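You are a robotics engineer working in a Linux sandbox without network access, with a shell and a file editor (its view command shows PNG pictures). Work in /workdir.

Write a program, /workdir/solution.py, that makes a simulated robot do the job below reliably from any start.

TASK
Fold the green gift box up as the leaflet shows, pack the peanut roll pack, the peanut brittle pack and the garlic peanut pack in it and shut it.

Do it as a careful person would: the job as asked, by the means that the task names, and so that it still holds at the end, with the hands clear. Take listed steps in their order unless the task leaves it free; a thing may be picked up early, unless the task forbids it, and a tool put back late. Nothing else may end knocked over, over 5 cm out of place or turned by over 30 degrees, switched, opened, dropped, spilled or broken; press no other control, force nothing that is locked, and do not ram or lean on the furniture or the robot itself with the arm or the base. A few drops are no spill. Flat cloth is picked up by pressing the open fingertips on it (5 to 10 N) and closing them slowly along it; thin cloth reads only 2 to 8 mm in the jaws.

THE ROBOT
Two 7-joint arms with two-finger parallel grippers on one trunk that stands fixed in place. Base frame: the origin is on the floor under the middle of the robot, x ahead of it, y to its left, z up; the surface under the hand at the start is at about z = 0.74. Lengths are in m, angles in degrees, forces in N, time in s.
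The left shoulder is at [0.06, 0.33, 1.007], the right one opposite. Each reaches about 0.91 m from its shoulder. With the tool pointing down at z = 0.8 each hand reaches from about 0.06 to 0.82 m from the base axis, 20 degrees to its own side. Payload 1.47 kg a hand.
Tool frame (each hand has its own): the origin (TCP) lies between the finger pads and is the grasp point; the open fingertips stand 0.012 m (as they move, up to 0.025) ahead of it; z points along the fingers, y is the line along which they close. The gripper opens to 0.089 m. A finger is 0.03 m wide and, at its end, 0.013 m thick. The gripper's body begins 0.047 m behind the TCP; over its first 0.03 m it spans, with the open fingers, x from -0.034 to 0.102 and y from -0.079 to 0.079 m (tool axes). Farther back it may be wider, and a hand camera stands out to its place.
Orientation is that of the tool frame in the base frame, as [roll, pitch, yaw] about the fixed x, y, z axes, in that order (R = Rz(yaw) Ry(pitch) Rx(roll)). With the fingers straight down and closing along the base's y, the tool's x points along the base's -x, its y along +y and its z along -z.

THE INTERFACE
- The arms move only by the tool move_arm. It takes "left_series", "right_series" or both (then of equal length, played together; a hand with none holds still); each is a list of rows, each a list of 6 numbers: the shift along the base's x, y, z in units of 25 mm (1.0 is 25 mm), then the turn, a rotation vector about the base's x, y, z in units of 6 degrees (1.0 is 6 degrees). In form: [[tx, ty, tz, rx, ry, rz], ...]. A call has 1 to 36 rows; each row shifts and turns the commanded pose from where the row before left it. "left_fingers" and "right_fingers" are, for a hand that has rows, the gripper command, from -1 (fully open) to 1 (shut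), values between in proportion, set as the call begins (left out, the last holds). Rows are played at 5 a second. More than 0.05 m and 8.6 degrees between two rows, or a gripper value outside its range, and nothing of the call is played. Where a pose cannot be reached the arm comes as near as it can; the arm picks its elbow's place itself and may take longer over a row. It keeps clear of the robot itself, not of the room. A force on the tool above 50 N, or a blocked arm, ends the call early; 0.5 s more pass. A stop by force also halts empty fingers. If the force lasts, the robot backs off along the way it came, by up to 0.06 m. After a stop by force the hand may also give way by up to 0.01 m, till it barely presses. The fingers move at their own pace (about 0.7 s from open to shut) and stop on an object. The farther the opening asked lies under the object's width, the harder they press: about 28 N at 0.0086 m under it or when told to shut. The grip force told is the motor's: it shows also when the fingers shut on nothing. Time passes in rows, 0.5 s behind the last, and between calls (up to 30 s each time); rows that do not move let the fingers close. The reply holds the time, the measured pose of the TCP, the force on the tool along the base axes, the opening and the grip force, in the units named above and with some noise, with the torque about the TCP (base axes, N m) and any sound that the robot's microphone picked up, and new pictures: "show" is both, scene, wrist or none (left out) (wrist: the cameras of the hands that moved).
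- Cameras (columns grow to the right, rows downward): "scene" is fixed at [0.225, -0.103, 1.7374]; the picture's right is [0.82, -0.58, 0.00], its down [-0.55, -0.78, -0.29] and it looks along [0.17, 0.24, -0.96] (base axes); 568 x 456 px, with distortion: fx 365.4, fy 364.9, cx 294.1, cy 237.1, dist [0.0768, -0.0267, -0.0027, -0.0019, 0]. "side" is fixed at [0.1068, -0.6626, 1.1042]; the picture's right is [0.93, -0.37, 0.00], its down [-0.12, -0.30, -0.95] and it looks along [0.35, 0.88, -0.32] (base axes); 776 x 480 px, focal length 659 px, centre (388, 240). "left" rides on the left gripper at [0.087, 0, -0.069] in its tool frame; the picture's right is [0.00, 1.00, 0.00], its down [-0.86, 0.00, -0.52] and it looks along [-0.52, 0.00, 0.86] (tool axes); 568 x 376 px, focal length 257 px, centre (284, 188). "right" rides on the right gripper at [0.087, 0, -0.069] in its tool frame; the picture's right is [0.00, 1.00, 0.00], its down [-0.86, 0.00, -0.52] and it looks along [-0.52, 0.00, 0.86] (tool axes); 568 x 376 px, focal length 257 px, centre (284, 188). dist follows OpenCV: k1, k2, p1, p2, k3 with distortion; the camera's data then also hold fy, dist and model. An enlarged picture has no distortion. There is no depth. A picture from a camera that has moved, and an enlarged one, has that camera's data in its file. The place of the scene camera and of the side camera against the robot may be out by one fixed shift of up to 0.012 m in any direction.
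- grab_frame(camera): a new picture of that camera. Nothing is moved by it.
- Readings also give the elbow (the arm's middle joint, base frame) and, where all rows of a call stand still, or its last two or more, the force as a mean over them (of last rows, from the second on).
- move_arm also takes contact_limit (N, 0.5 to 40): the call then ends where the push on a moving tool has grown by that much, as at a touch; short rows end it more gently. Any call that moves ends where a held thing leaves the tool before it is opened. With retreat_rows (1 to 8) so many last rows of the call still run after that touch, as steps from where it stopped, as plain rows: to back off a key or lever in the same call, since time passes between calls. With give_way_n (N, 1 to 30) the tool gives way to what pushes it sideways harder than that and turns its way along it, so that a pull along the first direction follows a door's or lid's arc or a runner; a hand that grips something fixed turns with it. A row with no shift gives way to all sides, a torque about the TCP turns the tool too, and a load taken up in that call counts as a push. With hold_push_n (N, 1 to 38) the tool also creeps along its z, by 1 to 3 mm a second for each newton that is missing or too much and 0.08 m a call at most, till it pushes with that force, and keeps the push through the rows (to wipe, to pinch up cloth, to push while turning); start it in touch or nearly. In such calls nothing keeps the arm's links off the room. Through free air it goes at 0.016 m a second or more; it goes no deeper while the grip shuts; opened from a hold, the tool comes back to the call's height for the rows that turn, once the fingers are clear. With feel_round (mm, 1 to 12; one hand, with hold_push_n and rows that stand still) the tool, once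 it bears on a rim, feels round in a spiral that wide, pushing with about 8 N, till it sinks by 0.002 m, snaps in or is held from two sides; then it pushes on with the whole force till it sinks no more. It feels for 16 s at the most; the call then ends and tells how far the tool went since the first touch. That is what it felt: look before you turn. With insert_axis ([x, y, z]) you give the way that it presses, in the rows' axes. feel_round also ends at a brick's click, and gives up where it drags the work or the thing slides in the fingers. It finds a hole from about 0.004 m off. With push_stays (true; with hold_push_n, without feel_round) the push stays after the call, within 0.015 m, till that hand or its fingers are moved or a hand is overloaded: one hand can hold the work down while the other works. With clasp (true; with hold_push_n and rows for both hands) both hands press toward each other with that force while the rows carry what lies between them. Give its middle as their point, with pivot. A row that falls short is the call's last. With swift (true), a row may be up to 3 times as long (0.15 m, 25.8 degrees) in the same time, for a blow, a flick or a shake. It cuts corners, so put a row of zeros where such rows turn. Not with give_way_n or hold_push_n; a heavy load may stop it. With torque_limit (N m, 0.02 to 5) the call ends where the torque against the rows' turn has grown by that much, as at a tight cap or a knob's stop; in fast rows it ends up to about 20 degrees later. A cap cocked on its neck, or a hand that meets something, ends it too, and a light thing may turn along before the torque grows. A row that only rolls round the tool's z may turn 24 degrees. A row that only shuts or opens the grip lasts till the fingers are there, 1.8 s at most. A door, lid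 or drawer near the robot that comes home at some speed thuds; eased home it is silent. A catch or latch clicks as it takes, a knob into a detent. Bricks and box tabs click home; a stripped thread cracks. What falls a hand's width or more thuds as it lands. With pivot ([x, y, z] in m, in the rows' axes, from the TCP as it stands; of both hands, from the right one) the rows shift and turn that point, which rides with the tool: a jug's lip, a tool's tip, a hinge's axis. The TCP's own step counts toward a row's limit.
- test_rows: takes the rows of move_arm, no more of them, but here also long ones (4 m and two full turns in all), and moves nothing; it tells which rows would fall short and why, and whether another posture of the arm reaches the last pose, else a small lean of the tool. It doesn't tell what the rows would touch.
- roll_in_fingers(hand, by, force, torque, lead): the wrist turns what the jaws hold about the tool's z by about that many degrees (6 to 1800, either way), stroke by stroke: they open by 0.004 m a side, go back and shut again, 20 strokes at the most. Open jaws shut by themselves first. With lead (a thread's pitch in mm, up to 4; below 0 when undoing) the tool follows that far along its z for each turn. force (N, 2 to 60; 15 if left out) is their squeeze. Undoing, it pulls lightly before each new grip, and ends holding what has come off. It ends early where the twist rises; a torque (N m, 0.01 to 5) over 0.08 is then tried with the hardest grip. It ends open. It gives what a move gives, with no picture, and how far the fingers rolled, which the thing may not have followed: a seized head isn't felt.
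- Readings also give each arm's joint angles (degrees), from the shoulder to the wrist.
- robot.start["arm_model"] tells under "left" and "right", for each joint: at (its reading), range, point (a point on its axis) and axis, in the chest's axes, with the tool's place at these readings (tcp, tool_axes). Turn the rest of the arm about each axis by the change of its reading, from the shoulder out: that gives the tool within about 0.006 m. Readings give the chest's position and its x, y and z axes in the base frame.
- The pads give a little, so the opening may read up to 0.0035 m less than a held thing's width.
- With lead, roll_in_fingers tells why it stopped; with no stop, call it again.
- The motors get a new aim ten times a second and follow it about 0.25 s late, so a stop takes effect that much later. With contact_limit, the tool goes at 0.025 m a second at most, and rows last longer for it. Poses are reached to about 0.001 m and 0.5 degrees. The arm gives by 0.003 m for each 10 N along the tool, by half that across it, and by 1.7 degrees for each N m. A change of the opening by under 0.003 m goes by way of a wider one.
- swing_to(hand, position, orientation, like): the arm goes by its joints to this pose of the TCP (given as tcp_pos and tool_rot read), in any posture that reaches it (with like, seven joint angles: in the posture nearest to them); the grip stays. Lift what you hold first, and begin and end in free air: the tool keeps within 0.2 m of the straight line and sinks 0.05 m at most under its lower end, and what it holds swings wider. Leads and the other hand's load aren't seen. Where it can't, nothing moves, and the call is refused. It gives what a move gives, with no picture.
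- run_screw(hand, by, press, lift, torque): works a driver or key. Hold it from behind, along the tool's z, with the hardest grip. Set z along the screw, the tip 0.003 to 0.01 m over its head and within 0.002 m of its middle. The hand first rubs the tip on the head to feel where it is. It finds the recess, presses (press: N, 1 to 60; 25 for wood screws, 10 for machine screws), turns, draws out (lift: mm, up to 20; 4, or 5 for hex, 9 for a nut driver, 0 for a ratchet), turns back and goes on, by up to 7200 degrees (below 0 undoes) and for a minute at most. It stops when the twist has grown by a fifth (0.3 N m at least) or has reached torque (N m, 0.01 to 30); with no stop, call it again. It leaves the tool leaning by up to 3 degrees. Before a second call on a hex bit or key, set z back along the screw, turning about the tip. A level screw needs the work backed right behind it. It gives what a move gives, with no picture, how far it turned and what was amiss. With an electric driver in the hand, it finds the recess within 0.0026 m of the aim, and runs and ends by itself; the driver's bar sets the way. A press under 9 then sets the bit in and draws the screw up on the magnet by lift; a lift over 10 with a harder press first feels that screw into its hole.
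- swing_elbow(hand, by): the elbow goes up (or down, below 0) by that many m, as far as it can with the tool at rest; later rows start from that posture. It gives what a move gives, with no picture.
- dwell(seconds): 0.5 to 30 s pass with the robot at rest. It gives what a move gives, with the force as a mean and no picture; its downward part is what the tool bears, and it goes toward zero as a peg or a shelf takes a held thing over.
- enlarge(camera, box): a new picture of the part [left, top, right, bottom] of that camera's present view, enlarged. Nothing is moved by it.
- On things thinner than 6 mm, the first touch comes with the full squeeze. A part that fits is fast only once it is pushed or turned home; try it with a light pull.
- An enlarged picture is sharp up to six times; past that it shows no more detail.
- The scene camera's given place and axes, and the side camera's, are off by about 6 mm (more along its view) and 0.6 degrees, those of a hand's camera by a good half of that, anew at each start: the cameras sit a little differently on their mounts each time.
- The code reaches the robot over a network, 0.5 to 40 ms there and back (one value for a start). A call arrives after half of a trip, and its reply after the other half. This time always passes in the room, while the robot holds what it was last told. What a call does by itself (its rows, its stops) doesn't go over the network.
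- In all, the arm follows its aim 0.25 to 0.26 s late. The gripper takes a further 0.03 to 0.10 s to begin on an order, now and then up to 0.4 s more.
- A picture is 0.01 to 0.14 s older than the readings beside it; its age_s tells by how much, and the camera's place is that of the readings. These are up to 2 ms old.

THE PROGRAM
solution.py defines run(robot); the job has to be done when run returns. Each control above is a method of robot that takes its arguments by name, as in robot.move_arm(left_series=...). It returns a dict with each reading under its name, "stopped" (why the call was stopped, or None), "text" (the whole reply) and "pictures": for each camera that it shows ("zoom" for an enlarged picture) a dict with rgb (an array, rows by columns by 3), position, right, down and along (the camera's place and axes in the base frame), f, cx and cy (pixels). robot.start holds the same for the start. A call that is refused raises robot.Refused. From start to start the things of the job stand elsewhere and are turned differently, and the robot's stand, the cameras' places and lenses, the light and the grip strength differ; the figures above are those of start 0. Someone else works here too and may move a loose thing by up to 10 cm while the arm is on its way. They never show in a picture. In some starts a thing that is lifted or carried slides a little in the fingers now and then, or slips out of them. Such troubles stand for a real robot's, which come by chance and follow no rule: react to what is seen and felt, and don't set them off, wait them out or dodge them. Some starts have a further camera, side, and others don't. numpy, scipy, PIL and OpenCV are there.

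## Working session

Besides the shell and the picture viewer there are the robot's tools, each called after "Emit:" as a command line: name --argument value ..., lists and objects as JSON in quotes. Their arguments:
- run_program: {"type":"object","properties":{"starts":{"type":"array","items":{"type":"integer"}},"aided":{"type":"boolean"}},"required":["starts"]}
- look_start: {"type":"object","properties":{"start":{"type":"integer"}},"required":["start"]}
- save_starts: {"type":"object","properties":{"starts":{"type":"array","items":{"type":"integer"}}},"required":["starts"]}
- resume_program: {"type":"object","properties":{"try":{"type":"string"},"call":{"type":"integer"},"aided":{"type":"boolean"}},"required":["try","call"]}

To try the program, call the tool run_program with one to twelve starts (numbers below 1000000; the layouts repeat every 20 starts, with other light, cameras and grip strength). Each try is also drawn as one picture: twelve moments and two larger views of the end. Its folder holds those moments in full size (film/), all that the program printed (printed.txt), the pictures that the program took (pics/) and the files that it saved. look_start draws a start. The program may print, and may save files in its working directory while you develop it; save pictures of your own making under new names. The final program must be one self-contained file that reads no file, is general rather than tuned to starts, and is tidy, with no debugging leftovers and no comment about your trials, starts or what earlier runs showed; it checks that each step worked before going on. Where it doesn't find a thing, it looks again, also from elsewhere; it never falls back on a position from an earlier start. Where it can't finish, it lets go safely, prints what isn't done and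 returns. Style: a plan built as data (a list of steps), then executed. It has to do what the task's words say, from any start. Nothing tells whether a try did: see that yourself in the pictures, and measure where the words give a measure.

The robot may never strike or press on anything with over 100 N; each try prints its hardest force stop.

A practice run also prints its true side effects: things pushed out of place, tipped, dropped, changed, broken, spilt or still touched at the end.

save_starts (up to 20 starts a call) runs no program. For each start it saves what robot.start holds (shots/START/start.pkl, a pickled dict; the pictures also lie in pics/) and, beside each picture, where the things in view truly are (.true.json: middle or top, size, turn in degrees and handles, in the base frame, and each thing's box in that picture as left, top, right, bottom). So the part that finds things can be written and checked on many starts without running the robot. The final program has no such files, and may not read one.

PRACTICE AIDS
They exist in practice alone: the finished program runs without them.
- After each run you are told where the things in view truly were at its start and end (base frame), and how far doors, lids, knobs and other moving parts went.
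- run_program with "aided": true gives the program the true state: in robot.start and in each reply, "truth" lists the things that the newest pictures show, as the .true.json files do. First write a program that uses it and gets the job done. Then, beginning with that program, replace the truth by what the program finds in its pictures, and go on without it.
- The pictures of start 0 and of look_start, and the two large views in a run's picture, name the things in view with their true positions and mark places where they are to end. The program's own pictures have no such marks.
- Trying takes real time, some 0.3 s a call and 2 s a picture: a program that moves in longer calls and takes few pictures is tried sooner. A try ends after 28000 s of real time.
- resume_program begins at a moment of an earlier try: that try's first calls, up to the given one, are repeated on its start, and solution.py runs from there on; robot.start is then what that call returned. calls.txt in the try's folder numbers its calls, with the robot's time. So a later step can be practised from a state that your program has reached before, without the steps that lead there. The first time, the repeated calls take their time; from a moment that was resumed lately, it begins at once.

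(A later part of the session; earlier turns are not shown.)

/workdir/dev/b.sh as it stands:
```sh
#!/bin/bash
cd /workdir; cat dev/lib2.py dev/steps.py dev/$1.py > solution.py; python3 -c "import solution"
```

```bash
cd /workdir; wc -l dev/n/*.py solution.py; cat dev/n/b.sh; cat dev/n/head.py dev/n/rig.py
```

```text
    70 dev/n/aid.py
     9 dev/n/ed.py
   482 dev/n/folds.py
    48 dev/n/head.py
   129 dev/n/main0.py
    31 dev/n/model.py
   125 dev/n/place.py
    28 dev/n/plantest.py
    15 dev/n/rectify.py
   258 dev/n/rig.py
  1112 solution.py
  2307 total
#!/bin/bash
cd /workdir/dev/n; cat head.py rig.py folds.py place.py aid.py main0.py $@ > /workdir/solution.py; cd /workdir; python3 -c "import solution"
"""Folds the gift box as its leaflet shows, packs the three snack packs and shuts the lid.

Lengths are in m and angles in degrees. The box frame has its origin on the table under the middle of the
box's floor, x toward the box's right side and y toward its lid.
"""
import re
from collections import namedtuple
from functools import partial

import cv2
import numpy as np
from scipy import ndimage
from scipy.spatial.transform import Rotation

TABLE = 0.74
HANDS = ('left', 'right')
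SIGN = {'left': -1, 'right': 1}
OTHER = {'left': 'right', 'right': 'left'}


class Halt(Exception):
    """A move or a step did not go as it should."""


def vec(*values):
    return np.array(values, float)


def sin(angle):
    return np.sin(np.radians(angle))


def cos(angle):
    return np.cos(np.radians(angle))


def wrap(angle):
    return (angle + 180) % 360 - 180


def turn(vector):
    return Rotation.from_rotvec(vector, degrees=True).as_matrix()


def about_z(angle):
    return turn([0, 0, angle])


# ---------------------------------------------------------------- hands

# point: where `tip` (a point in the tool frame) goes; az: the side that the camera is on;
# lean: which way the wrist leans, and how far
TIP = (0, 0, 0.0244)
Pose = namedtuple('Pose', 'point az lean tip', defaults=((0, 0), TIP))
WORLD = (0.0, 0.0, 0.0)
FULL_OPENING = 0.0889
MIDDLE_AZ = {'left': -35.0, 'right': -325.0}
SHOULDER = {hand: vec(0.06, -0.33 * s, 1.007 - TABLE) for hand, s in SIGN.items()}
EASY_POSTURE = [-55, 35, 70, 115, -35, 65]
HIGH = 0.28
SHORT = 'a pose is out of reach'
TIP_CORNERS = np.array([(x, y, z) for x in (-0.015, 0.015)
                        for y, z in ((-0.0075, 0), (0.0075, 0), (-0.013, -0.0044), (0.013, -0.0044))])


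def reach_of_tips(opening):
    """How far the fingertips stand ahead of the TCP."""
    return float(np.interp(opening, [0, 0.011, 0.022, 0.04, 0.055, 0.07, 0.08, 0.089],
                           [0.0244, 0.0249, 0.0248, 0.0238, 0.022, 0.0187, 0.0158, 0.0122]))


def between_tips(opening):
    return 0, 0, reach_of_tips(opening)


def attitude(az, lean):
    return turn([-lean[1], lean[0], 0]) @ about_z(az) @ np.diag([1.0, -1, -1])


def wrist_roll(hand, az, ahead, left):
    """About what the last joint reads when the hand is that far ahead and to the left of its shoulder."""
    roll = az - np.degrees(np.arctan2(left, ahead))
    return roll if hand == 'left' else -360 - roll


def sided(hand, point, az=-90, lean=(0, 0), tip=TIP):
    """A pose given for the right hand, mirrored if the hand is the left one."""
    s = SIGN[hand]
    return Pose((s * point[0], point[1], point[2]), az if s > 0 else 180 - az, (s * lean[0], lean[1]),
                (tip[0], s * tip[1], tip[2]))


def touching(point, normal, az, lean):
    """The shut fingertips against a card whose middle plane goes through the point."""
    normal = np.asarray(normal, float)
    ahead = np.max(TIP_CORNERS @ attitude(az, lean).T @ -normal)
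    return Pose(np.asarray(point) + normal * (ahead + 0.00075), az, lean)


def shifted(pose, *shift):
    return pose._replace(point=np.add(pose.point, shift))


def backed(pose, distance):
    return shifted(pose, *attitude(pose.az, pose.lean)[:, 2] * -distance)


def at_height(pose, height):
    return pose._replace(point=(pose.point[0], pose.point[1], height))


class Rig:
    """Moves the hands through poses given in `frame` (x, y, yaw) and keeps the last readings."""

    def __init__(self, robot):
        self.robot, self.reply = robot, robot.start
        self.frame = WORLD
        self.clicks, self.trail = 0, []
        self.openings = dict.fromkeys(HANDS, FULL_OPENING)
        self.aim = {hand: (None, MIDDLE_AZ[hand], None) for hand in HANDS}
        for hand in HANDS:
            self.take_measured(hand)

    def call(self, control, **arguments):
        try:
            self.reply = getattr(self.robot, control)(**arguments)
        except self.robot.Refused as refusal:
            raise Halt(f'{control} was refused: {refusal}') from refusal
        self.clicks += sum(line.count('click') for line in self.reply['text'].split('\n') if 'heard' in line)
        return self.reply

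    def tool(self, hand):
        return (np.array(self.reply[hand + '_tcp_pos']),
                Rotation.from_euler('xyz', self.reply[hand + '_tool_rot'], degrees=True).as_matrix())

    def take_measured(self, hand):
        """Makes the measured pose the one that the next move starts from."""
        position, axes = self.tool(hand)
        up = -axes[:, 2]
        across = np.hypot(up[0], up[1])
        lean = up[:2] / max(across, 1e-9) * np.degrees(np.arctan2(across, up[2]))
        side = turn([lean[1], -lean[0], 0]) @ axes[:, 0]
        near = self.aim[hand][1]
        self.aim[hand] = (position, near + wrap(np.degrees(np.arctan2(side[1], side[0])) - near), lean)

    def force(self, hand):
        return about_z(-self.frame[2]) @ np.array(self.reply[hand + '_ft_force'])

    def opening(self, hand):
        return self.reply[hand + '_gripper_width']

    def measured(self, hand, tip=TIP):
        position, axes = self.tool(hand)
        return about_z(-self.frame[2]) @ (position + axes @ np.array(tip) - vec(*self.frame[:2], TABLE))

    def present(self, hand):
        """The pose that the hand was last sent to."""
        position, az, lean = self.aim[hand]
        back = about_z(-self.frame[2])
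        point = position + attitude(az, lean) @ np.array(TIP) - vec(*self.frame[:2], TABLE)
        return Pose(back @ point, az - self.frame[2], back[:2, :2] @ lean)

    def _in_base(self, hand, pose):
        axes = about_z(self.frame[2])
        az = MIDDLE_AZ[hand] + wrap(pose.az + self.frame[2] - MIDDLE_AZ[hand])
        return (vec(*self.frame[:2], TABLE) + axes @ np.asarray(pose.point, float), az,
                axes[:2, :2] @ np.asarray(pose.lean, float), np.asarray(pose.tip, float))

    def _track(self, paths, step, spin):
        """The aims row by row; both hands reach their n-th pose together."""
        track, legs = {hand: [self.aim[hand]] for hand in paths}, []
        for leg in range(max(map(len, paths.values()))):
            ends, count = {}, 1
            for hand, path in paths.items():
                position, az, lean = track[hand][-1]
                goal, goal_az, goal_lean, tip = self._in_base(hand, path[min(leg, len(path) - 1)])
                start = position + attitude(az, lean) @ tip
                ends[hand] = (start, az, lean, goal, goal_az, goal_lean, tip)
                count = max(count, np.linalg.norm(goal - start) / step,
                            np.linalg.norm(goal - attitude(goal_az, goal_lean) @ tip - position) / 0.04,
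                            (abs(goal_az - az) + np.linalg.norm(goal_lean - lean)) / spin)
            count = int(np.ceil(count - 1e-6))
            legs += [leg] * count
            for hand, (start, az, lean, goal, goal_az, goal_lean, tip) in ends.items():
                for k in np.arange(1, count + 1) / count:
                    now_az, now_lean = az + k * (goal_az - az), lean + k * (goal_lean - lean)
                    track[hand].append((start + k * (goal - start) - attitude(now_az, now_lean) @ tip,
                                        now_az, now_lean))
        return track, legs

    @staticmethod
    def _row(before, after):
        swing = Rotation.from_matrix(attitude(*after[1:]) @ attitude(*before[1:]).T).as_rotvec(degrees=True)
        return [float(value) for value in np.r_[(after[0] - before[0]) / 0.025, swing / 6]]

    def _play(self, track, grip, **options):
        """One call along the aims; returns how many rows were done and, if not all, why."""
        count = len(next(iter(track.values()))) - 1
        series = {hand + '_series': [self._row(aims[i], aims[i + 1]) for i in range(count)]
                  for hand, aims in track.items()}
        fingers = {hand + '_fingers': float(np.clip(1 - 2 * opening / FULL_OPENING, -1, 1))
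                   for hand, opening in grip.items()}
        reply = self.call('move_arm', **series, **fingers, **options)
        self.openings.update(grip)
        trouble = reply['stopped'] or (SHORT if 'out of reach' in reply['text'] else None)
        rows = [int(row) for row in re.findall(r'(?:in|can:) row (\d+)', reply['text'])]
        done = min(rows + [count]) - 1 if trouble else count
        for hand, aims in track.items():
            self.aim[hand] = aims[done]
            if trouble:
                self.take_measured(hand)
        return done, trouble

    def move(self, paths, step=0.03, spin=8.0, grip=None, rest=0, trim=False, exact=True, **options):
        """Plays {hand: pose or poses}; `step` and `spin` are the most that a row may shift and turn.

        `rest` still rows at the end give a mean force, and `trim` takes out the arm's error in free air.
        Returns whether a contact limit ended the move.
        """
        paths = {hand: [path] if isinstance(path, Pose) else list(path) for hand, path in paths.items()}
        track, legs = self._track(paths, step, spin)
        for _ in range(max(rest, 2 * trim)):
            legs.append(legs[-1])
            for aims in track.values():
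                aims.append(aims[-1])
        for first in range(0, len(legs), 36):
            part, before = {hand: aims[first:first + 37] for hand, aims in track.items()}, dict(self.openings)
            done, trouble = self._play(part, grip or {}, **options)
            self.trail.append(({hand: aims[:done + 1] for hand, aims in part.items()}, before))
            if not trouble:
                continue
            if 'left the tool' in trouble:
                remaining = {hand: path[min(legs[first + done], len(path) - 1):] for hand, path in paths.items()}
                return self.move(remaining, step, spin, None, rest, trim, exact, **options)
            if trouble != SHORT and 'contact_limit' in options:
                return True
            if trouble != SHORT or exact:
                raise Halt(trouble)
            return False
        if trim:
            for hand in paths:
                self.take_measured(hand)
        return False

    def retrace(self):
        """Backs out of a step the way the hands came, opening them wherever they had closed."""
        while self.trail:
            track, openings = self.trail.pop()
            grip = {hand: openings[hand] for hand in track if openings[hand] > self.openings[hand]}
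            _, trouble = self._play({hand: ([self.aim[hand]] + aims[::-1])[:37] for hand, aims in track.items()}, grip)
            if trouble and 'left the tool' not in trouble:
                self.trail.clear()

    def grip(self, **openings):
        self.move({hand: self.present(hand) for hand in openings}, grip=openings)

    def hover(self, poses, grip, height=0.17, over=0.012):
        """Brings the hands over their poses from above and stops `over` short of them."""
        for hand, pose in poses.items():
            here = self.present(hand)
            if here.point[2] > HIGH - 0.02 and abs(self._in_base(hand, pose)[1] - self.aim[hand][1]) > 75:
                self.swing(hand, Pose(here.point, pose.az))
        self.move({hand: at_height(pose, max(height, pose.point[2] + over)) for hand, pose in poses.items()},
                  step=0.04, grip=grip, exact=False)
        self.move({hand: shifted(pose, 0, 0, over) for hand, pose in poses.items()}, trim=True)

    def swing(self, hand, pose):
        """Goes to a pose high above the table by the joints, in a posture with the elbow up and outward."""
        point, az, lean, tip = self._in_base(hand, pose)
        axes = attitude(az, lean)
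        roll = wrist_roll(hand, az, *(point - SHOULDER[hand])[:2])
        self.call('swing_to', hand=hand, position=(point - axes @ tip).tolist(),
                  like=EASY_POSTURE + [float(np.clip(roll + 28, -170, 170))],
                  orientation=Rotation.from_matrix(axes).as_euler('xyz', degrees=True).tolist())
        self.aim[hand] = (point, az, lean)
        self.take_measured(hand)
        self.trail.clear()

    def gather(self, poses):
        """Brings the open hands to poses high above the table, with both arms in an easy posture."""
        self.withdraw(*poses)
        paths = {}
        for hand, pose in poses.items():
            here = self.present(hand)
            far = abs(self._in_base(hand, pose)[1] - self.aim[hand][1]) > 75
            paths[hand] = Pose(pose.point, here.az) if far else pose
        self.move(paths, step=0.04, exact=False, grip=dict.fromkeys(poses, FULL_OPENING))
        for hand, pose in poses.items():
            joints = self.reply[hand + '_joint angles']
            astray = np.linalg.norm(self.measured(hand) - pose.point) > 0.02
            if paths[hand] is not pose or astray or joints[1] < 10 or abs(joints[0] + 55) > 65:
                self.swing(hand, pose)
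        self.trail.clear()

    def withdraw(self, *hands, height=0.17):
        """Draws the fingers straight back and lifts the hands."""
        paths = {}
        for hand in hands:
            pose = self.present(hand)
            if pose.point[2] < height - 0.005:
                back = backed(pose, 0.03)
                paths[hand] = [back, at_height(back, max(height, back.point[2]))]
        if paths:
            self.move(paths, step=0.02, exact=False)
```

```bash
cd /workdir; cat dev/n/folds.py
```

```text
# ---------------------------------------------------------------- holding

LEADING_EDGE = (0.015, 0, 0.0244)
INNER_CORNER = (0, 0.013, 0.02)


def aside(rig, hand):
    """Where a hand waits while the other one works over the box."""
    away = about_z(-rig.frame[2])
    return Pose(away @ vec(-0.03, -0.29 * SIGN[hand], HIGH), 180 - 30 * SIGN[hand] - rig.frame[2])


def press_down(rig, hand, pose, opening, beside=None):
    """Sets the open fingertips on the card and presses it to the table."""
    rig.hover({hand: pose, **(beside or {})}, {hand: opening, **{other: 0 for other in beside or {}}})
    rig.move({hand: shifted(pose, 0, 0, -0.0045)}, step=0.004, rest=2)
    if not 4 < rig.force(hand)[2] < 30:
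        raise Halt('the holding hand does not bear on the card')


def on_floor(hand):
    return sided(hand, (0.042, 0.002, 0), 180, (20, 0), (-0.015, 0, reach_of_tips(0.05)))


def hold_floor(rig, hand, beside=None):
    press_down(rig, hand, on_floor(hand), 0.05, beside)


def hold_flap(rig, beside):
    press_down(rig, 'right', Pose((0.203, 0, 0), 0, (15, 0), (0.015, 0, reach_of_tips(0.07))), 0.07, beside)


def let_up(rig, hand):
    rig.move({hand: shifted(rig.present(hand), 0, 0, 0.012)}, step=0.004, trim=True)
    rig.withdraw(hand)


class Edge(namedtuple('Edge', 'hand crease out length room', defaults=(0.012,))):
    """An edge of the flat card: `length` from its crease in the direction `out`; a finger lands `room` outside it."""

    def pose(self, r, z, lean=-2):
        out = vec(cos(self.out), sin(self.out))
        return Pose((*(self.crease + r * out), z), self.out + 180, lean * out, LEADING_EDGE)

    def inside(self, depth, z=-0.001):
        return self.pose(self.length - depth, z)


FRONT_EDGE = Edge('right', (0.028, -0.0535), -90, 0.0565)
FRONT_FOOT = Edge('right', (0.028, -0.0535), -90, 0.0008, 0.028)
TUCK_EDGE = Edge('left', (0.028, 0.215), 90, 0.0515)
FLAP_FOOT = Edge('right', (0.155, 0), 0, 0.001, 0.066)
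FLAP_EDGE = {hand: Edge(hand, (s * 0.155, 0), 90 - s * 90, 0.056) for hand, s in SIGN.items()}
CLASPS = [(TUCK_EDGE, FRONT_EDGE), tuple(FLAP_EDGE.values())] + [
    tuple(Edge(hand, (s * 0.091, y), 90 - s * 90, 0.0495) for hand, s in SIGN.items()) for y in (0.076, -0.076)]


def clasp(rig, edges, force):
    """Sets a fingertip on the table at each of two opposite edges and squeezes the card between them.

    Returns how deep the fingers are sent and the height at which each of them bears on the table.
    """
    rig.hover({e.hand: e.inside(-e.room, 0) for e in edges}, {e.hand: 0 for e in edges}, over=0.008)
    floor = {e.hand: -0.001 for e in edges}
    for _ in range(6):
        rig.move({e.hand: e.inside(-e.room, floor[e.hand]) for e in edges}, step=0.003, rest=3)
        loose = [hand for hand in floor if rig.force(hand)[2] < 1.0]
        if not loose:
            break
        floor.update({hand: floor[hand] - 0.001 for hand in loose})
    if loose or max(rig.force(hand)[2] for hand in floor) > 14:
        raise Halt('a finger does not stand on the bare table')
    if any(e.room > 0.02 for e in edges):
        rig.move({e.hand: [e.pose(e.length + 0.003 + k * (e.room - 0.003), floor[e.hand] + 0.002, lean)
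                           if e.room > 0.02 else e.inside(0, floor[e.hand]) for k, lean in ((0.9, 6), (0.4, 6), (0, 0))]
                  for e in edges}, step=0.005)
    depth = 0.0003 * force
    for _ in range(4):
        rig.move({e.hand: e.inside(depth, floor[e.hand]) for e in edges}, step=0.003, rest=3)
        felt = np.mean([rig.force(e.hand)[:2] @ vec(cos(e.out), sin(e.out)) for e in edges])
        if felt > force - 1.2:
            return depth, floor
        depth += min(0.003, (force - felt) * 0.00045)
    raise Halt('the card is not between the fingers')


def carry_flat(rig, edges, goal):
    depth, floor = clasp(rig, edges, 9)
    rig.move({e.hand: sliding(rig.frame, goal, e.inside(depth, floor[e.hand])) for e in edges}, step=0.01, spin=3)
    rig.frame = goal
    rig.move({e.hand: [e.inside(-0.002, floor[e.hand]), e.inside(-0.008, 0.003)] for e in edges}, step=0.004)


def front_pinch(box):
    angle = box['front']
    return Pose((0.04, -0.0535 - 0.026 * cos(angle), 0.001 + 0.026 * sin(angle)), 180 + np.radians(90 - angle) * 10,
                (20, angle - 90))


def carry_by_wall(rig, box, goal):
    pose = front_pinch(box)
    above = backed(pose, 0.05)
    rig.hover({'right': above, 'left': aside(rig, 'left')}, {'right': 0.04}, over=0)
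    rig.move({'right': pose}, step=0.01)
    rig.grip(right=0)
    rig.move({'right': sliding(rig.frame, goal, pose)}, step=0.01, spin=3)
    rig.frame = goal
    rig.grip(right=0.03)
    rig.move({'right': above}, step=0.012)


def sliding(frame, goal, pose):
    """The poses, all given in `frame`, that a hand goes through as the box slides with it to `goal`."""
    shift = about_z(-frame[2]) @ vec(goal[0] - frame[0], goal[1] - frame[1], 0)
    path = []
    for k in np.linspace(0, 1, 7)[1:]:
        angle = k * (goal[2] - frame[2])
        axes = about_z(angle)
        path.append(Pose(k * shift + axes @ np.asarray(pose.point, float), pose.az + angle,
                         axes[:2, :2] @ np.asarray(pose.lean, float), pose.tip))
    return path


# ---------------------------------------------------------------- folding

def lift_edge(rig, edge, stop):
    """Bends a flat panel up: friction takes its edge along while the card is squeezed against the other hand."""
    depth, floor = clasp(rig, (edge, stop), 14)

    def arc(angles, radius):
        return [edge.pose(radius * cos(a), radius * sin(a) + floor[edge.hand]) for a in angles]

    SAY(rig, 'clasp', edge.hand, depth, floor)
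    rig.move({edge.hand: arc((5, 10, 20, 30), edge.length - depth)}, step=0.006)
    SAY(rig, 'arc30', edge.hand)
    rig.move({edge.hand: arc((40, 50, 60), edge.length - min(depth, 0.0045)),
              stop.hand: stop.inside(depth / 2, floor[stop.hand])}, step=0.004)
    SAY(rig, 'arc60', edge.hand)
    rig.move({edge.hand: arc([58], edge.length + 0.004) + arc([48], edge.length + 0.018),
              stop.hand: stop.inside(0, floor[stop.hand])}, step=0.005)


def push_over(rig, edge, top):
    """Pushes a panel that already stands off the table on to the angle `top`, so that it stays up."""
    length, low = edge.length, edge.length - 0.014
    rig.move({edge.hand: [edge.pose(length + 0.018, 0.045, 0), edge.pose(length + 0.018, 0.011, 6)]}, step=0.015)
    path = [edge.pose(length * cos(a), min(length * sin(a) - 0.013, low), 6) for a in (30, 45, 60, 75)]
    path += [edge.pose(low * cos(a) + 0.001 * sin(a), low * sin(a) - 0.001 * cos(a), 0)
             for a in (90, 105, 120, 135, 147, 158) if a <= top]
    rig.move({edge.hand: path}, step=0.006)
    rig.move({edge.hand: path[-2:3:-1] + [edge.pose(0.036, 0.042, 0)]}, step=0.01)


def fold_up(rig, edge, stop, angle, top):
    if angle < 15:
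        lift_edge(rig, edge, stop)
    else:
        rig.hover({edge.hand: edge.pose(edge.length + 0.018, 0.045, 0), stop.hand: stop.inside(-stop.room, 0)},
                  dict.fromkeys(HANDS, 0), over=0.002)
        rig.move({stop.hand: stop.inside(0)}, step=0.004)
    if top:
        push_over(rig, edge, top)
    rig.move({edge.hand: shifted(rig.present(edge.hand), 0.01 * cos(edge.out), 0.01 * sin(edge.out), 0.01),
              stop.hand: stop.inside(-stop.room, 0.003)}, step=0.008)


def raise_front(job):
    fold_up(job.rig, FRONT_EDGE, TUCK_EDGE, job.box['front'], 158)
    job.box['front'] = 76


def raise_tuck(job):
    """Stands the tuck flap up as a handle for the lid and the back wall."""
    fold_up(job.rig, TUCK_EDGE, FRONT_FOOT, job.box['tuck'], 120)
    job.box['tuck'] = 58


def swing_back(job):
    rig, start = job.rig, job.box['back']

    def handle(angle):
        return Pose((-0.045, 0.0535 + 0.162 * cos(angle), 0.001 + 0.162 * sin(angle)), 0,
                    (0, -max(0, angle - 117)), (0, 0, 0.0364))

    rig.hover({'left': handle(start), 'right': aside(rig, 'right')}, {'left': FULL_OPENING}, over=0.04)
    rig.move({'left': handle(start)}, step=0.015)
    rig.grip(left=0)
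    hold_flap(rig, None)
    rig.move({'left': [handle(a) for a in (10, 20, 30, 45, 60, 75, 90, 105, 120, 130, 142) if a > start]}, step=0.012)
    rig.move({'left': [handle(a) for a in (130, 120, 105, 90, 78)]}, step=0.015)
    rig.grip(left=0.07)
    rig.withdraw('left', height=0.25)
    let_up(rig, 'right')
    job.box.update(back=64, tuck=7)


def press_back(job):
    """Takes the back wall far past upright from behind, so that it stays up."""
    rig, start = job.rig, job.box['back'] - 8

    def behind(radius, angle):
        return touching((-0.04, 0.0535 + radius * cos(angle), 0.001 + radius * sin(angle)),
                        (0, sin(angle), -cos(angle)), 90, (-12, 0))

    first = shifted(behind(0.19, start), 0, 0.025, 0)
    hold_flap(rig, {'left': at_height(first, 0.25)})
    high = [behind(0.19, a) for a in (45, 65, 80, 95, 110, 122) if a > start] + [behind(0.14, 125), behind(0.09, 128)]
    rig.move({'left': [first] + high + [behind(0.047, 130)]}, step=0.015)
    rig.move({'left': [behind(0.047, a) for a in (140, 150, 158)]}, step=0.005)
    rig.move({'left': [behind(0.047, 145), behind(0.047, 130)] + high[:-7:-1] + [behind(0.19, 66),
                      at_height(behind(0.19, 64), 0.25)]}, step=0.02)
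    let_up(rig, 'right')
    job.box['back'] = 76


def ear_pose(hand, end, wall, angle):
    """The finger against the ear of the back (end = 1) or front (end = -1) wall."""
    s = SIGN[hand]
    along, inward = vec(0, end * cos(wall), sin(wall)), vec(0, -end * sin(wall), cos(wall))
    point = vec(s * 0.091, end * 0.0535, 0) + 0.008 * along + 0.037 * (cos(angle) * vec(s, 0, 0) + sin(angle) * inward)
    point[2] = 0.0105 + 0.002 * sin(angle)
    lean = (s * 45, np.interp(angle, [30, 100, 130], [15, 0, -10])) if end > 0 else (s * 30, -4)
    return touching(point, sin(angle) * vec(s, 0, 0) - cos(angle) * inward, -90, lean)


def fold_ears(job, hand):
    rig, s = job.rig, SIGN[hand]
    hold_floor(rig, OTHER[hand], {hand: sided(hand, (0.2, 0.03, 0.13), lean=(30, 0))})
    for end, wall in ((1, 'back'), (-1, 'front')):
        name = f'{hand} {wall} ear'
        if job.box[name] >= EAR_IN:
            continue
        pose = partial(ear_pose, hand, end, job.box[wall] + 4)
        outside = shifted(pose(0), s * 0.006, end * 0.022, 0.002)
        rig.move({hand: [backed(outside, 0.085), backed(outside, 0.03)]}, trim=True)
        rig.move({hand: [outside] + [pose(a) for a in (0, 15, 30, 45, 60, 80, 100, 115, 130, 140, 150)]}, step=0.01)
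        rig.move({hand: [pose(a) for a in (135, 120, 100, 80, 60)] + [backed(pose(60), 0.09)]}, step=0.015)
        job.box[name] = 73
    let_up(rig, OTHER[hand])


def lift_flap(job, hand):
    """Bends the inner wall of a side up, so that a finger fits under it."""
    stop = FLAP_EDGE['left'] if hand == 'right' else FLAP_FOOT
    fold_up(job.rig, FLAP_EDGE[hand], stop, 0, None)
    job.box[hand + ' inner'] = 25
    if hand == 'left':
        job.box['right inner'] = 45


def side_pose(hand, angle, radius=None):
    radius = radius or np.interp(angle, [15, 27, 40, 60], [0.092, 0.082, 0.066, 0.05])
    lean = np.interp(angle, [40, 60, 75, 100], [25, 20, 20, 10])
    return sided(hand, (0.0933 + radius * cos(angle), 0, 0.001 + radius * sin(angle)), -90, (lean, -8), INNER_CORNER)


def raise_side(job, hand):
    rig = job.rig
    outside = sided(hand, (0.222, 0, 0.015), -90, (25, 0), INNER_CORNER)
    hold_floor(rig, OTHER[hand], {hand: shifted(outside, 0, 0, 0.02)})
    rig.move({hand: [outside, shifted(outside, -0.024 * SIGN[hand], 0, 0)]
              + [side_pose(hand, a) for a in (15, 27, 40, 60, 75, 88)]}, step=0.006)
    job.peek('raised')
    rig.move({hand: [side_pose(hand, a) for a in (75, 55, 40)] + [shifted(side_pose(hand, 40), 0.03 * SIGN[hand], 0, 0.01)]},
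             step=0.01)
    let_up(rig, OTHER[hand])
    job.box.update({hand + ' outer': 45, hand + ' inner': max(32, job.box[hand + ' inner'])})


def on_ears(opening, x, z):
    return Pose((x, 0, z), 180, (0, 0), between_tips(opening))


def roll_side(job, hand):
    """Stands the outer wall up, rolls the inner wall over the ears and presses its tabs home with the palm."""
    rig, s = job.rig, SIGN[hand]
    ready = shifted(side_pose(hand, 35), 0.03 * s, 0, 0)
    if hand == 'right':
        rig.hover({'left': on_ears(FULL_OPENING, -0.098, 0.058), hand: ready}, {'left': FULL_OPENING, hand: 0})
        rig.move({'left': on_ears(FULL_OPENING, -0.098, 0.0545)}, step=0.003, rest=2)
        if rig.force('left')[2] < 3:
            raise Halt('the fingers do not bear on the ears')
    else:
        wall = Pose((0.091, -0.012, 0.03), -90, (0, -12))
        rig.hover({'right': wall, hand: ready}, {'right': 0.035, hand: 0}, over=0.04)
        rig.move({'right': wall}, step=0.012)
        rig.grip(right=0.002)
    rig.move({hand: [side_pose(hand, a) for a in (35, 48, 60, 75, 89)]}, step=0.008)
    job.peek('stood')
    if hand == 'right':
        # The fingers on the far ears drag them inward, and with them the front and back wall upright.
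        rig.move({'left': on_ears(FULL_OPENING, -0.092, 0.0545)}, step=0.003)
        for opening, z in ((0.081, 0.0535), (0.073, 0.052), (0.064, 0.0505), (0.055, 0.0495)):
            rig.move({'left': on_ears(opening, -0.092, z)}, grip={'left': opening})
    job.peek('upright')
    rig.move({hand: [side_pose(hand, 91, 0.068), side_pose(hand, 102, 0.082)]}, step=0.006)
    job.peek('atop')
    inner_tip = (0, 0.0265, reach_of_tips(0.045))
    rig.move({hand: [sided(hand, (x, y, z), -90, lean, inner_tip) for x, y, z, lean in (
        (0.068, 0, 0.08, (5, -8)), (0.06, 0.01, 0.074, (5, -20)), (0.055, 0.025, 0.068, (3, -32)),
        (0.052, 0.028, 0.052, (0, -40)), (0.05, 0.028, 0.038, (0, -40)), (0.049, 0.028, 0.03, (0, -40)))]},
        step=0.005, spin=4, grip={hand: 0.045})
    job.peek('over')
    for opening in (0.03, 0.02, 0.0075):
        rig.move({hand: sided(hand, (0.095, 0.028, 0.028), -90, (0, -40), (0, -opening / 2, reach_of_tips(opening)))},
                 step=0.003, grip={hand: opening}, rest=1)
    job.peek('pinched')
    heard, height = rig.clicks, 0.011

    def astride(z):
        return sided(hand, (0.0912, 0.028, z), -90, (0, -40))

    rig.move({hand: astride(height)}, step=0.002)
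    rig.grip(**{hand: 0.0044})
    while rig.clicks < heard + 2 and height > -0.012:
        spare = 44 - np.linalg.norm(rig.force(hand))
        job.peek('press')
        if spare < 2:
            break
        height -= min(0.008, spare * 0.0003)
        rig.move({hand: astride(height)}, step=0.002, rest=2)
    job.locked[hand] = rig.clicks > heard
    job.peek('pressed')
    rig.move({hand: astride(0.024)}, step=0.004, trim=True)
    rig.grip(**{hand: 0.025})
    rig.move({hand: sided(hand, (0.091, -0.01, 0.085), -90, (0, -35))}, step=0.012)
    if hand == 'right':
        let_up(rig, 'left')
    else:
        rig.grip(right=0.03)
        rig.withdraw('right')
    if job.locked[hand]:
        job.box.update({'front': 85, 'back': 85, hand + ' outer': 90, hand + ' top': 90, hand + ' inner': 90,
                        hand + ' front ear': 90, hand + ' back ear': 90})


# ---------------------------------------------------------------- packing

PACK_SIZE = (0.084, 0.04, 0.02)
PACK_LEAN = 15
GRIP_ABOVE_FOOT = 0.007
# where along the box each pack goes down, and where it is set
SEATS = {'roll': (-0.048, -0.05), 'brittle': (0.01, -0.005), 'garlic': (0.0495, 0.0495)}


def pack_grip(centre, az):
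    return Pose((centre[0], centre[1], centre[2] - PACK_SIZE[2] / 2 + GRIP_ABOVE_FOOT), az,
                (PACK_LEAN * cos(az), PACK_LEAN * sin(az)), between_tips(0.04))


def stow_pack(job, name):
    rig, box_frame = job.rig, job.rig.frame
    rig.move({'left': aside(rig, 'left')})
    rig.frame = WORLD
    centre, yaw = job.find_pack(name)
    pose = min((pack_grip(centre, yaw + k) for k in (0, 180)), key=lambda p: strain('right', p, np.array([WORLD]))[0])
    rig.hover({'right': pose}, {'right': 0.06}, over=0.03)
    rig.move({'right': pose}, step=0.008)
    rig.grip(right=0.03)
    if not 0.034 < rig.opening('right') < 0.046:
        raise Halt(f'the {name} pack is not between the fingers')
    rig.move({'right': [shifted(pose, 0, 0, 0.03), at_height(pose, 0.13)]}, step=0.015, rest=4)
    job.peek('lifted')
    rig.frame = box_frame
    down, seat = (pack_grip((x, 0.003, 0.0015 + PACK_SIZE[2] / 2), -90) for x in SEATS[name])
    rig.move({'right': [shifted(down, 0.1, -0.04, 0.13), shifted(down, 0, -0.01, 0.1), shifted(down, 0, 0, 0.07)]},
             step=0.025, spin=6, trim=True)
    job.peek('above')
    rig.move({'right': shifted(down, 0, 0, 0.003)}, step=0.008)
    rig.move({'right': [shifted(seat, 0, 0, 0.002), seat]}, step=0.004, rest=2)
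    job.peek('seated')
    rig.grip(right=0.045)
    rig.move({'right': shifted(seat, 0, -0.008, 0.07)}, step=0.01)
    job.stowed.add(name)


# ---------------------------------------------------------------- shutting

LID_LENGTH, TUCK_LENGTH = 0.1046, 0.0515


def lid_crease(box):
    return vec(0, 0.0535 + 0.057 * cos(box['back']), 0.001 + 0.057 * sin(box['back']))


def fold_wing(job, hand):
    """One hand holds the lid upright from above while the other takes a wing far past square."""
    rig, s, holder = job.rig, SIGN[hand], OTHER[hand]
    crease = lid_crease(job.box)

    def wing(angle):
        point = crease + vec(s * (0.085 + 0.037 * cos(angle)), -0.037 * sin(angle), 0.06)
        return touching(point, (s * sin(angle), cos(angle), 0), -90,
                        (s * 45, np.interp(angle, [20, 100, 150], [15, -10, -30])))

    grip = sided(holder, crease + vec(0.03, 0, 0.088), 180, (20, 0))
    ready = shifted(wing(0), s * 0.06, 0.03, 0.01)
    rig.hover({holder: shifted(grip, 0, 0.012, 0.065), hand: ready}, {holder: 0.08, hand: 0}, height=0.25, over=0.005)
    rig.move({holder: shifted(grip, 0, 0.006, 0.005)}, step=0.012)
    rig.move({holder: grip}, step=0.004, grip={holder: 0.03})
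    rig.grip(**{holder: 0})
    rig.move({hand: [shifted(wing(0), s * 0.005, 0.02, 0)] + [wing(a) for a in (0, 20, 40, 60, 80, 100, 115, 130, 140, 150)]},
             step=0.008)
    job.peek('wing')
    rig.move({hand: [wing(a) for a in (135, 120, 100, 80, 60)] + [shifted(wing(60), s * 0.06, -0.01, 0.03)]}, step=0.015)
    rig.grip(**{holder: 0.05})
    rig.withdraw(holder, height=0.25)
    job.box[hand + ' wing'] = 74


def fold_tuck(job):
    """Starts the fold with the flap in the jaws, then presses on its edge, always toward the lid's own crease."""
    rig = job.rig
    crease = lid_crease(job.box) + vec(0.01, 0, LID_LENGTH)

    def held(angle, r=0.022):
        return Pose(crease + r * vec(0, -sin(angle), cos(angle)), 180, (0, -angle))

    if job.box['tuck'] < 22:
        rig.hover({'right': shifted(held(0), 0, 0.01, 0.04), 'left': aside(rig, 'left')}, {'right': 0.07},
                  height=0.25, over=0.005)
        rig.move({'right': shifted(held(0), 0, 0.005, 0)}, step=0.012)
        rig.move({'right': held(0)}, step=0.004, grip={'right': 0.03})
        rig.grip(right=0)
        rig.move({'right': [held(a) for a in (20, 40, 55, 70)]}, spin=5)
        job.peek('tuck turned')
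        rig.move({'right': [held(a) for a in (55, 40)]}, spin=5)
        rig.grip(right=0.04)
        rig.move({'right': held(35, 0.09)}, step=0.015)
        job.box['tuck'] = 35
        return
    start = job.box['tuck']

    def pressing(angle, gap=0.0):
        lean = np.interp(angle, [30, 90, 130], [10, 20, 30])
        point = crease + (TUCK_LENGTH + 0.0005) * vec(0, -sin(angle), cos(angle)) + gap * vec(0, -sin(lean), cos(lean))
        return Pose(point, -90, (0, -lean), (-0.004, 0, 0.0244))

    rig.hover({'right': pressing(start, 0.012), 'left': aside(rig, 'left')}, {'right': 0}, height=0.25, over=0.005)
    for angles in ((start, 50, 60, 70), (80, 90, 100), (110, 120, 130)):
        rig.move({'right': [pressing(a) for a in angles if a >= start]}, step=0.005)
        job.peek('tuck press')
    rig.move({'right': [pressing(a) for a in (115, 100, 85, 70)] + [pressing(60, 0.03)]}, step=0.01)
    job.box['tuck'] = 70


def shut_lid(job):
    rig = job.rig
    crease = lid_crease(job.box)

    def on_lid(angle, radius=0.08):
        return touching(crease + vec(-0.04, -radius * cos(angle), radius * sin(angle)), (0, sin(angle), cos(angle)),
                        -90, (-20, 0))

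    def on_tuck(angle, fold, r=0.038):
        point = crease + LID_LENGTH * vec(0, -cos(angle), sin(angle)) + r * vec(0, -cos(angle - fold), sin(angle - fold))
        return touching(point + vec(0.04, 0, 0), (0, sin(angle - fold), cos(angle - fold)), -90, (20, -15))

    def guide(y, z):
        return Pose((0.04, y, z), -90, (20, -12), (-0.015, 0, 0.0244))

    rig.hover({'left': shifted(on_lid(100), 0, 0.012, 0), 'right': Pose((0.06, -0.11, 0.03), -90, (20, -35))},
              dict.fromkeys(HANDS, 0), height=0.23)
    rig.move({'right': touching((0.06, -0.0535 - 0.02 * cos(job.box['front']), 0.02), (0, -1, 0), -90, (20, -35))}, step=0.01)
    for angles in ((100, 90, 80, 70), (62, 55), (48, 42)):
        rig.move({'left': [on_lid(a) for a in angles]}, step=0.006)
        job.peek('lid')
    rig.move({'right': [Pose((0.06, -0.11, 0.04), -90, (20, -30)), guide(-0.095, 0.075)]}, step=0.015)
    rig.move({'left': on_lid(36), 'right': guide(-0.07, 0.07)}, step=0.005)
    job.peek('guide')
    rig.move({'left': on_lid(33), 'right': guide(-0.047, 0.068)}, step=0.004)
    job.peek('guide')
    rig.move({'left': [on_lid(a) for a in (26, 18)]}, step=0.004)
    job.peek('tuck in')
    rig.move({'right': [guide(-0.08, 0.075), guide(-0.1, 0.13)]}, step=0.012)
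    for angles in ((12, 6), (0,), (-3,), (-6,)):
        rig.move({'left': [on_lid(a) for a in angles]}, step=0.004, rest=2)
        job.peek('home')
    rig.move({'left': shifted(on_lid(0), 0, 0, 0.03)}, step=0.004)
    job.box.update({'lid': 90, 'tuck': 88, 'left wing': 88, 'right wing': 88})
```

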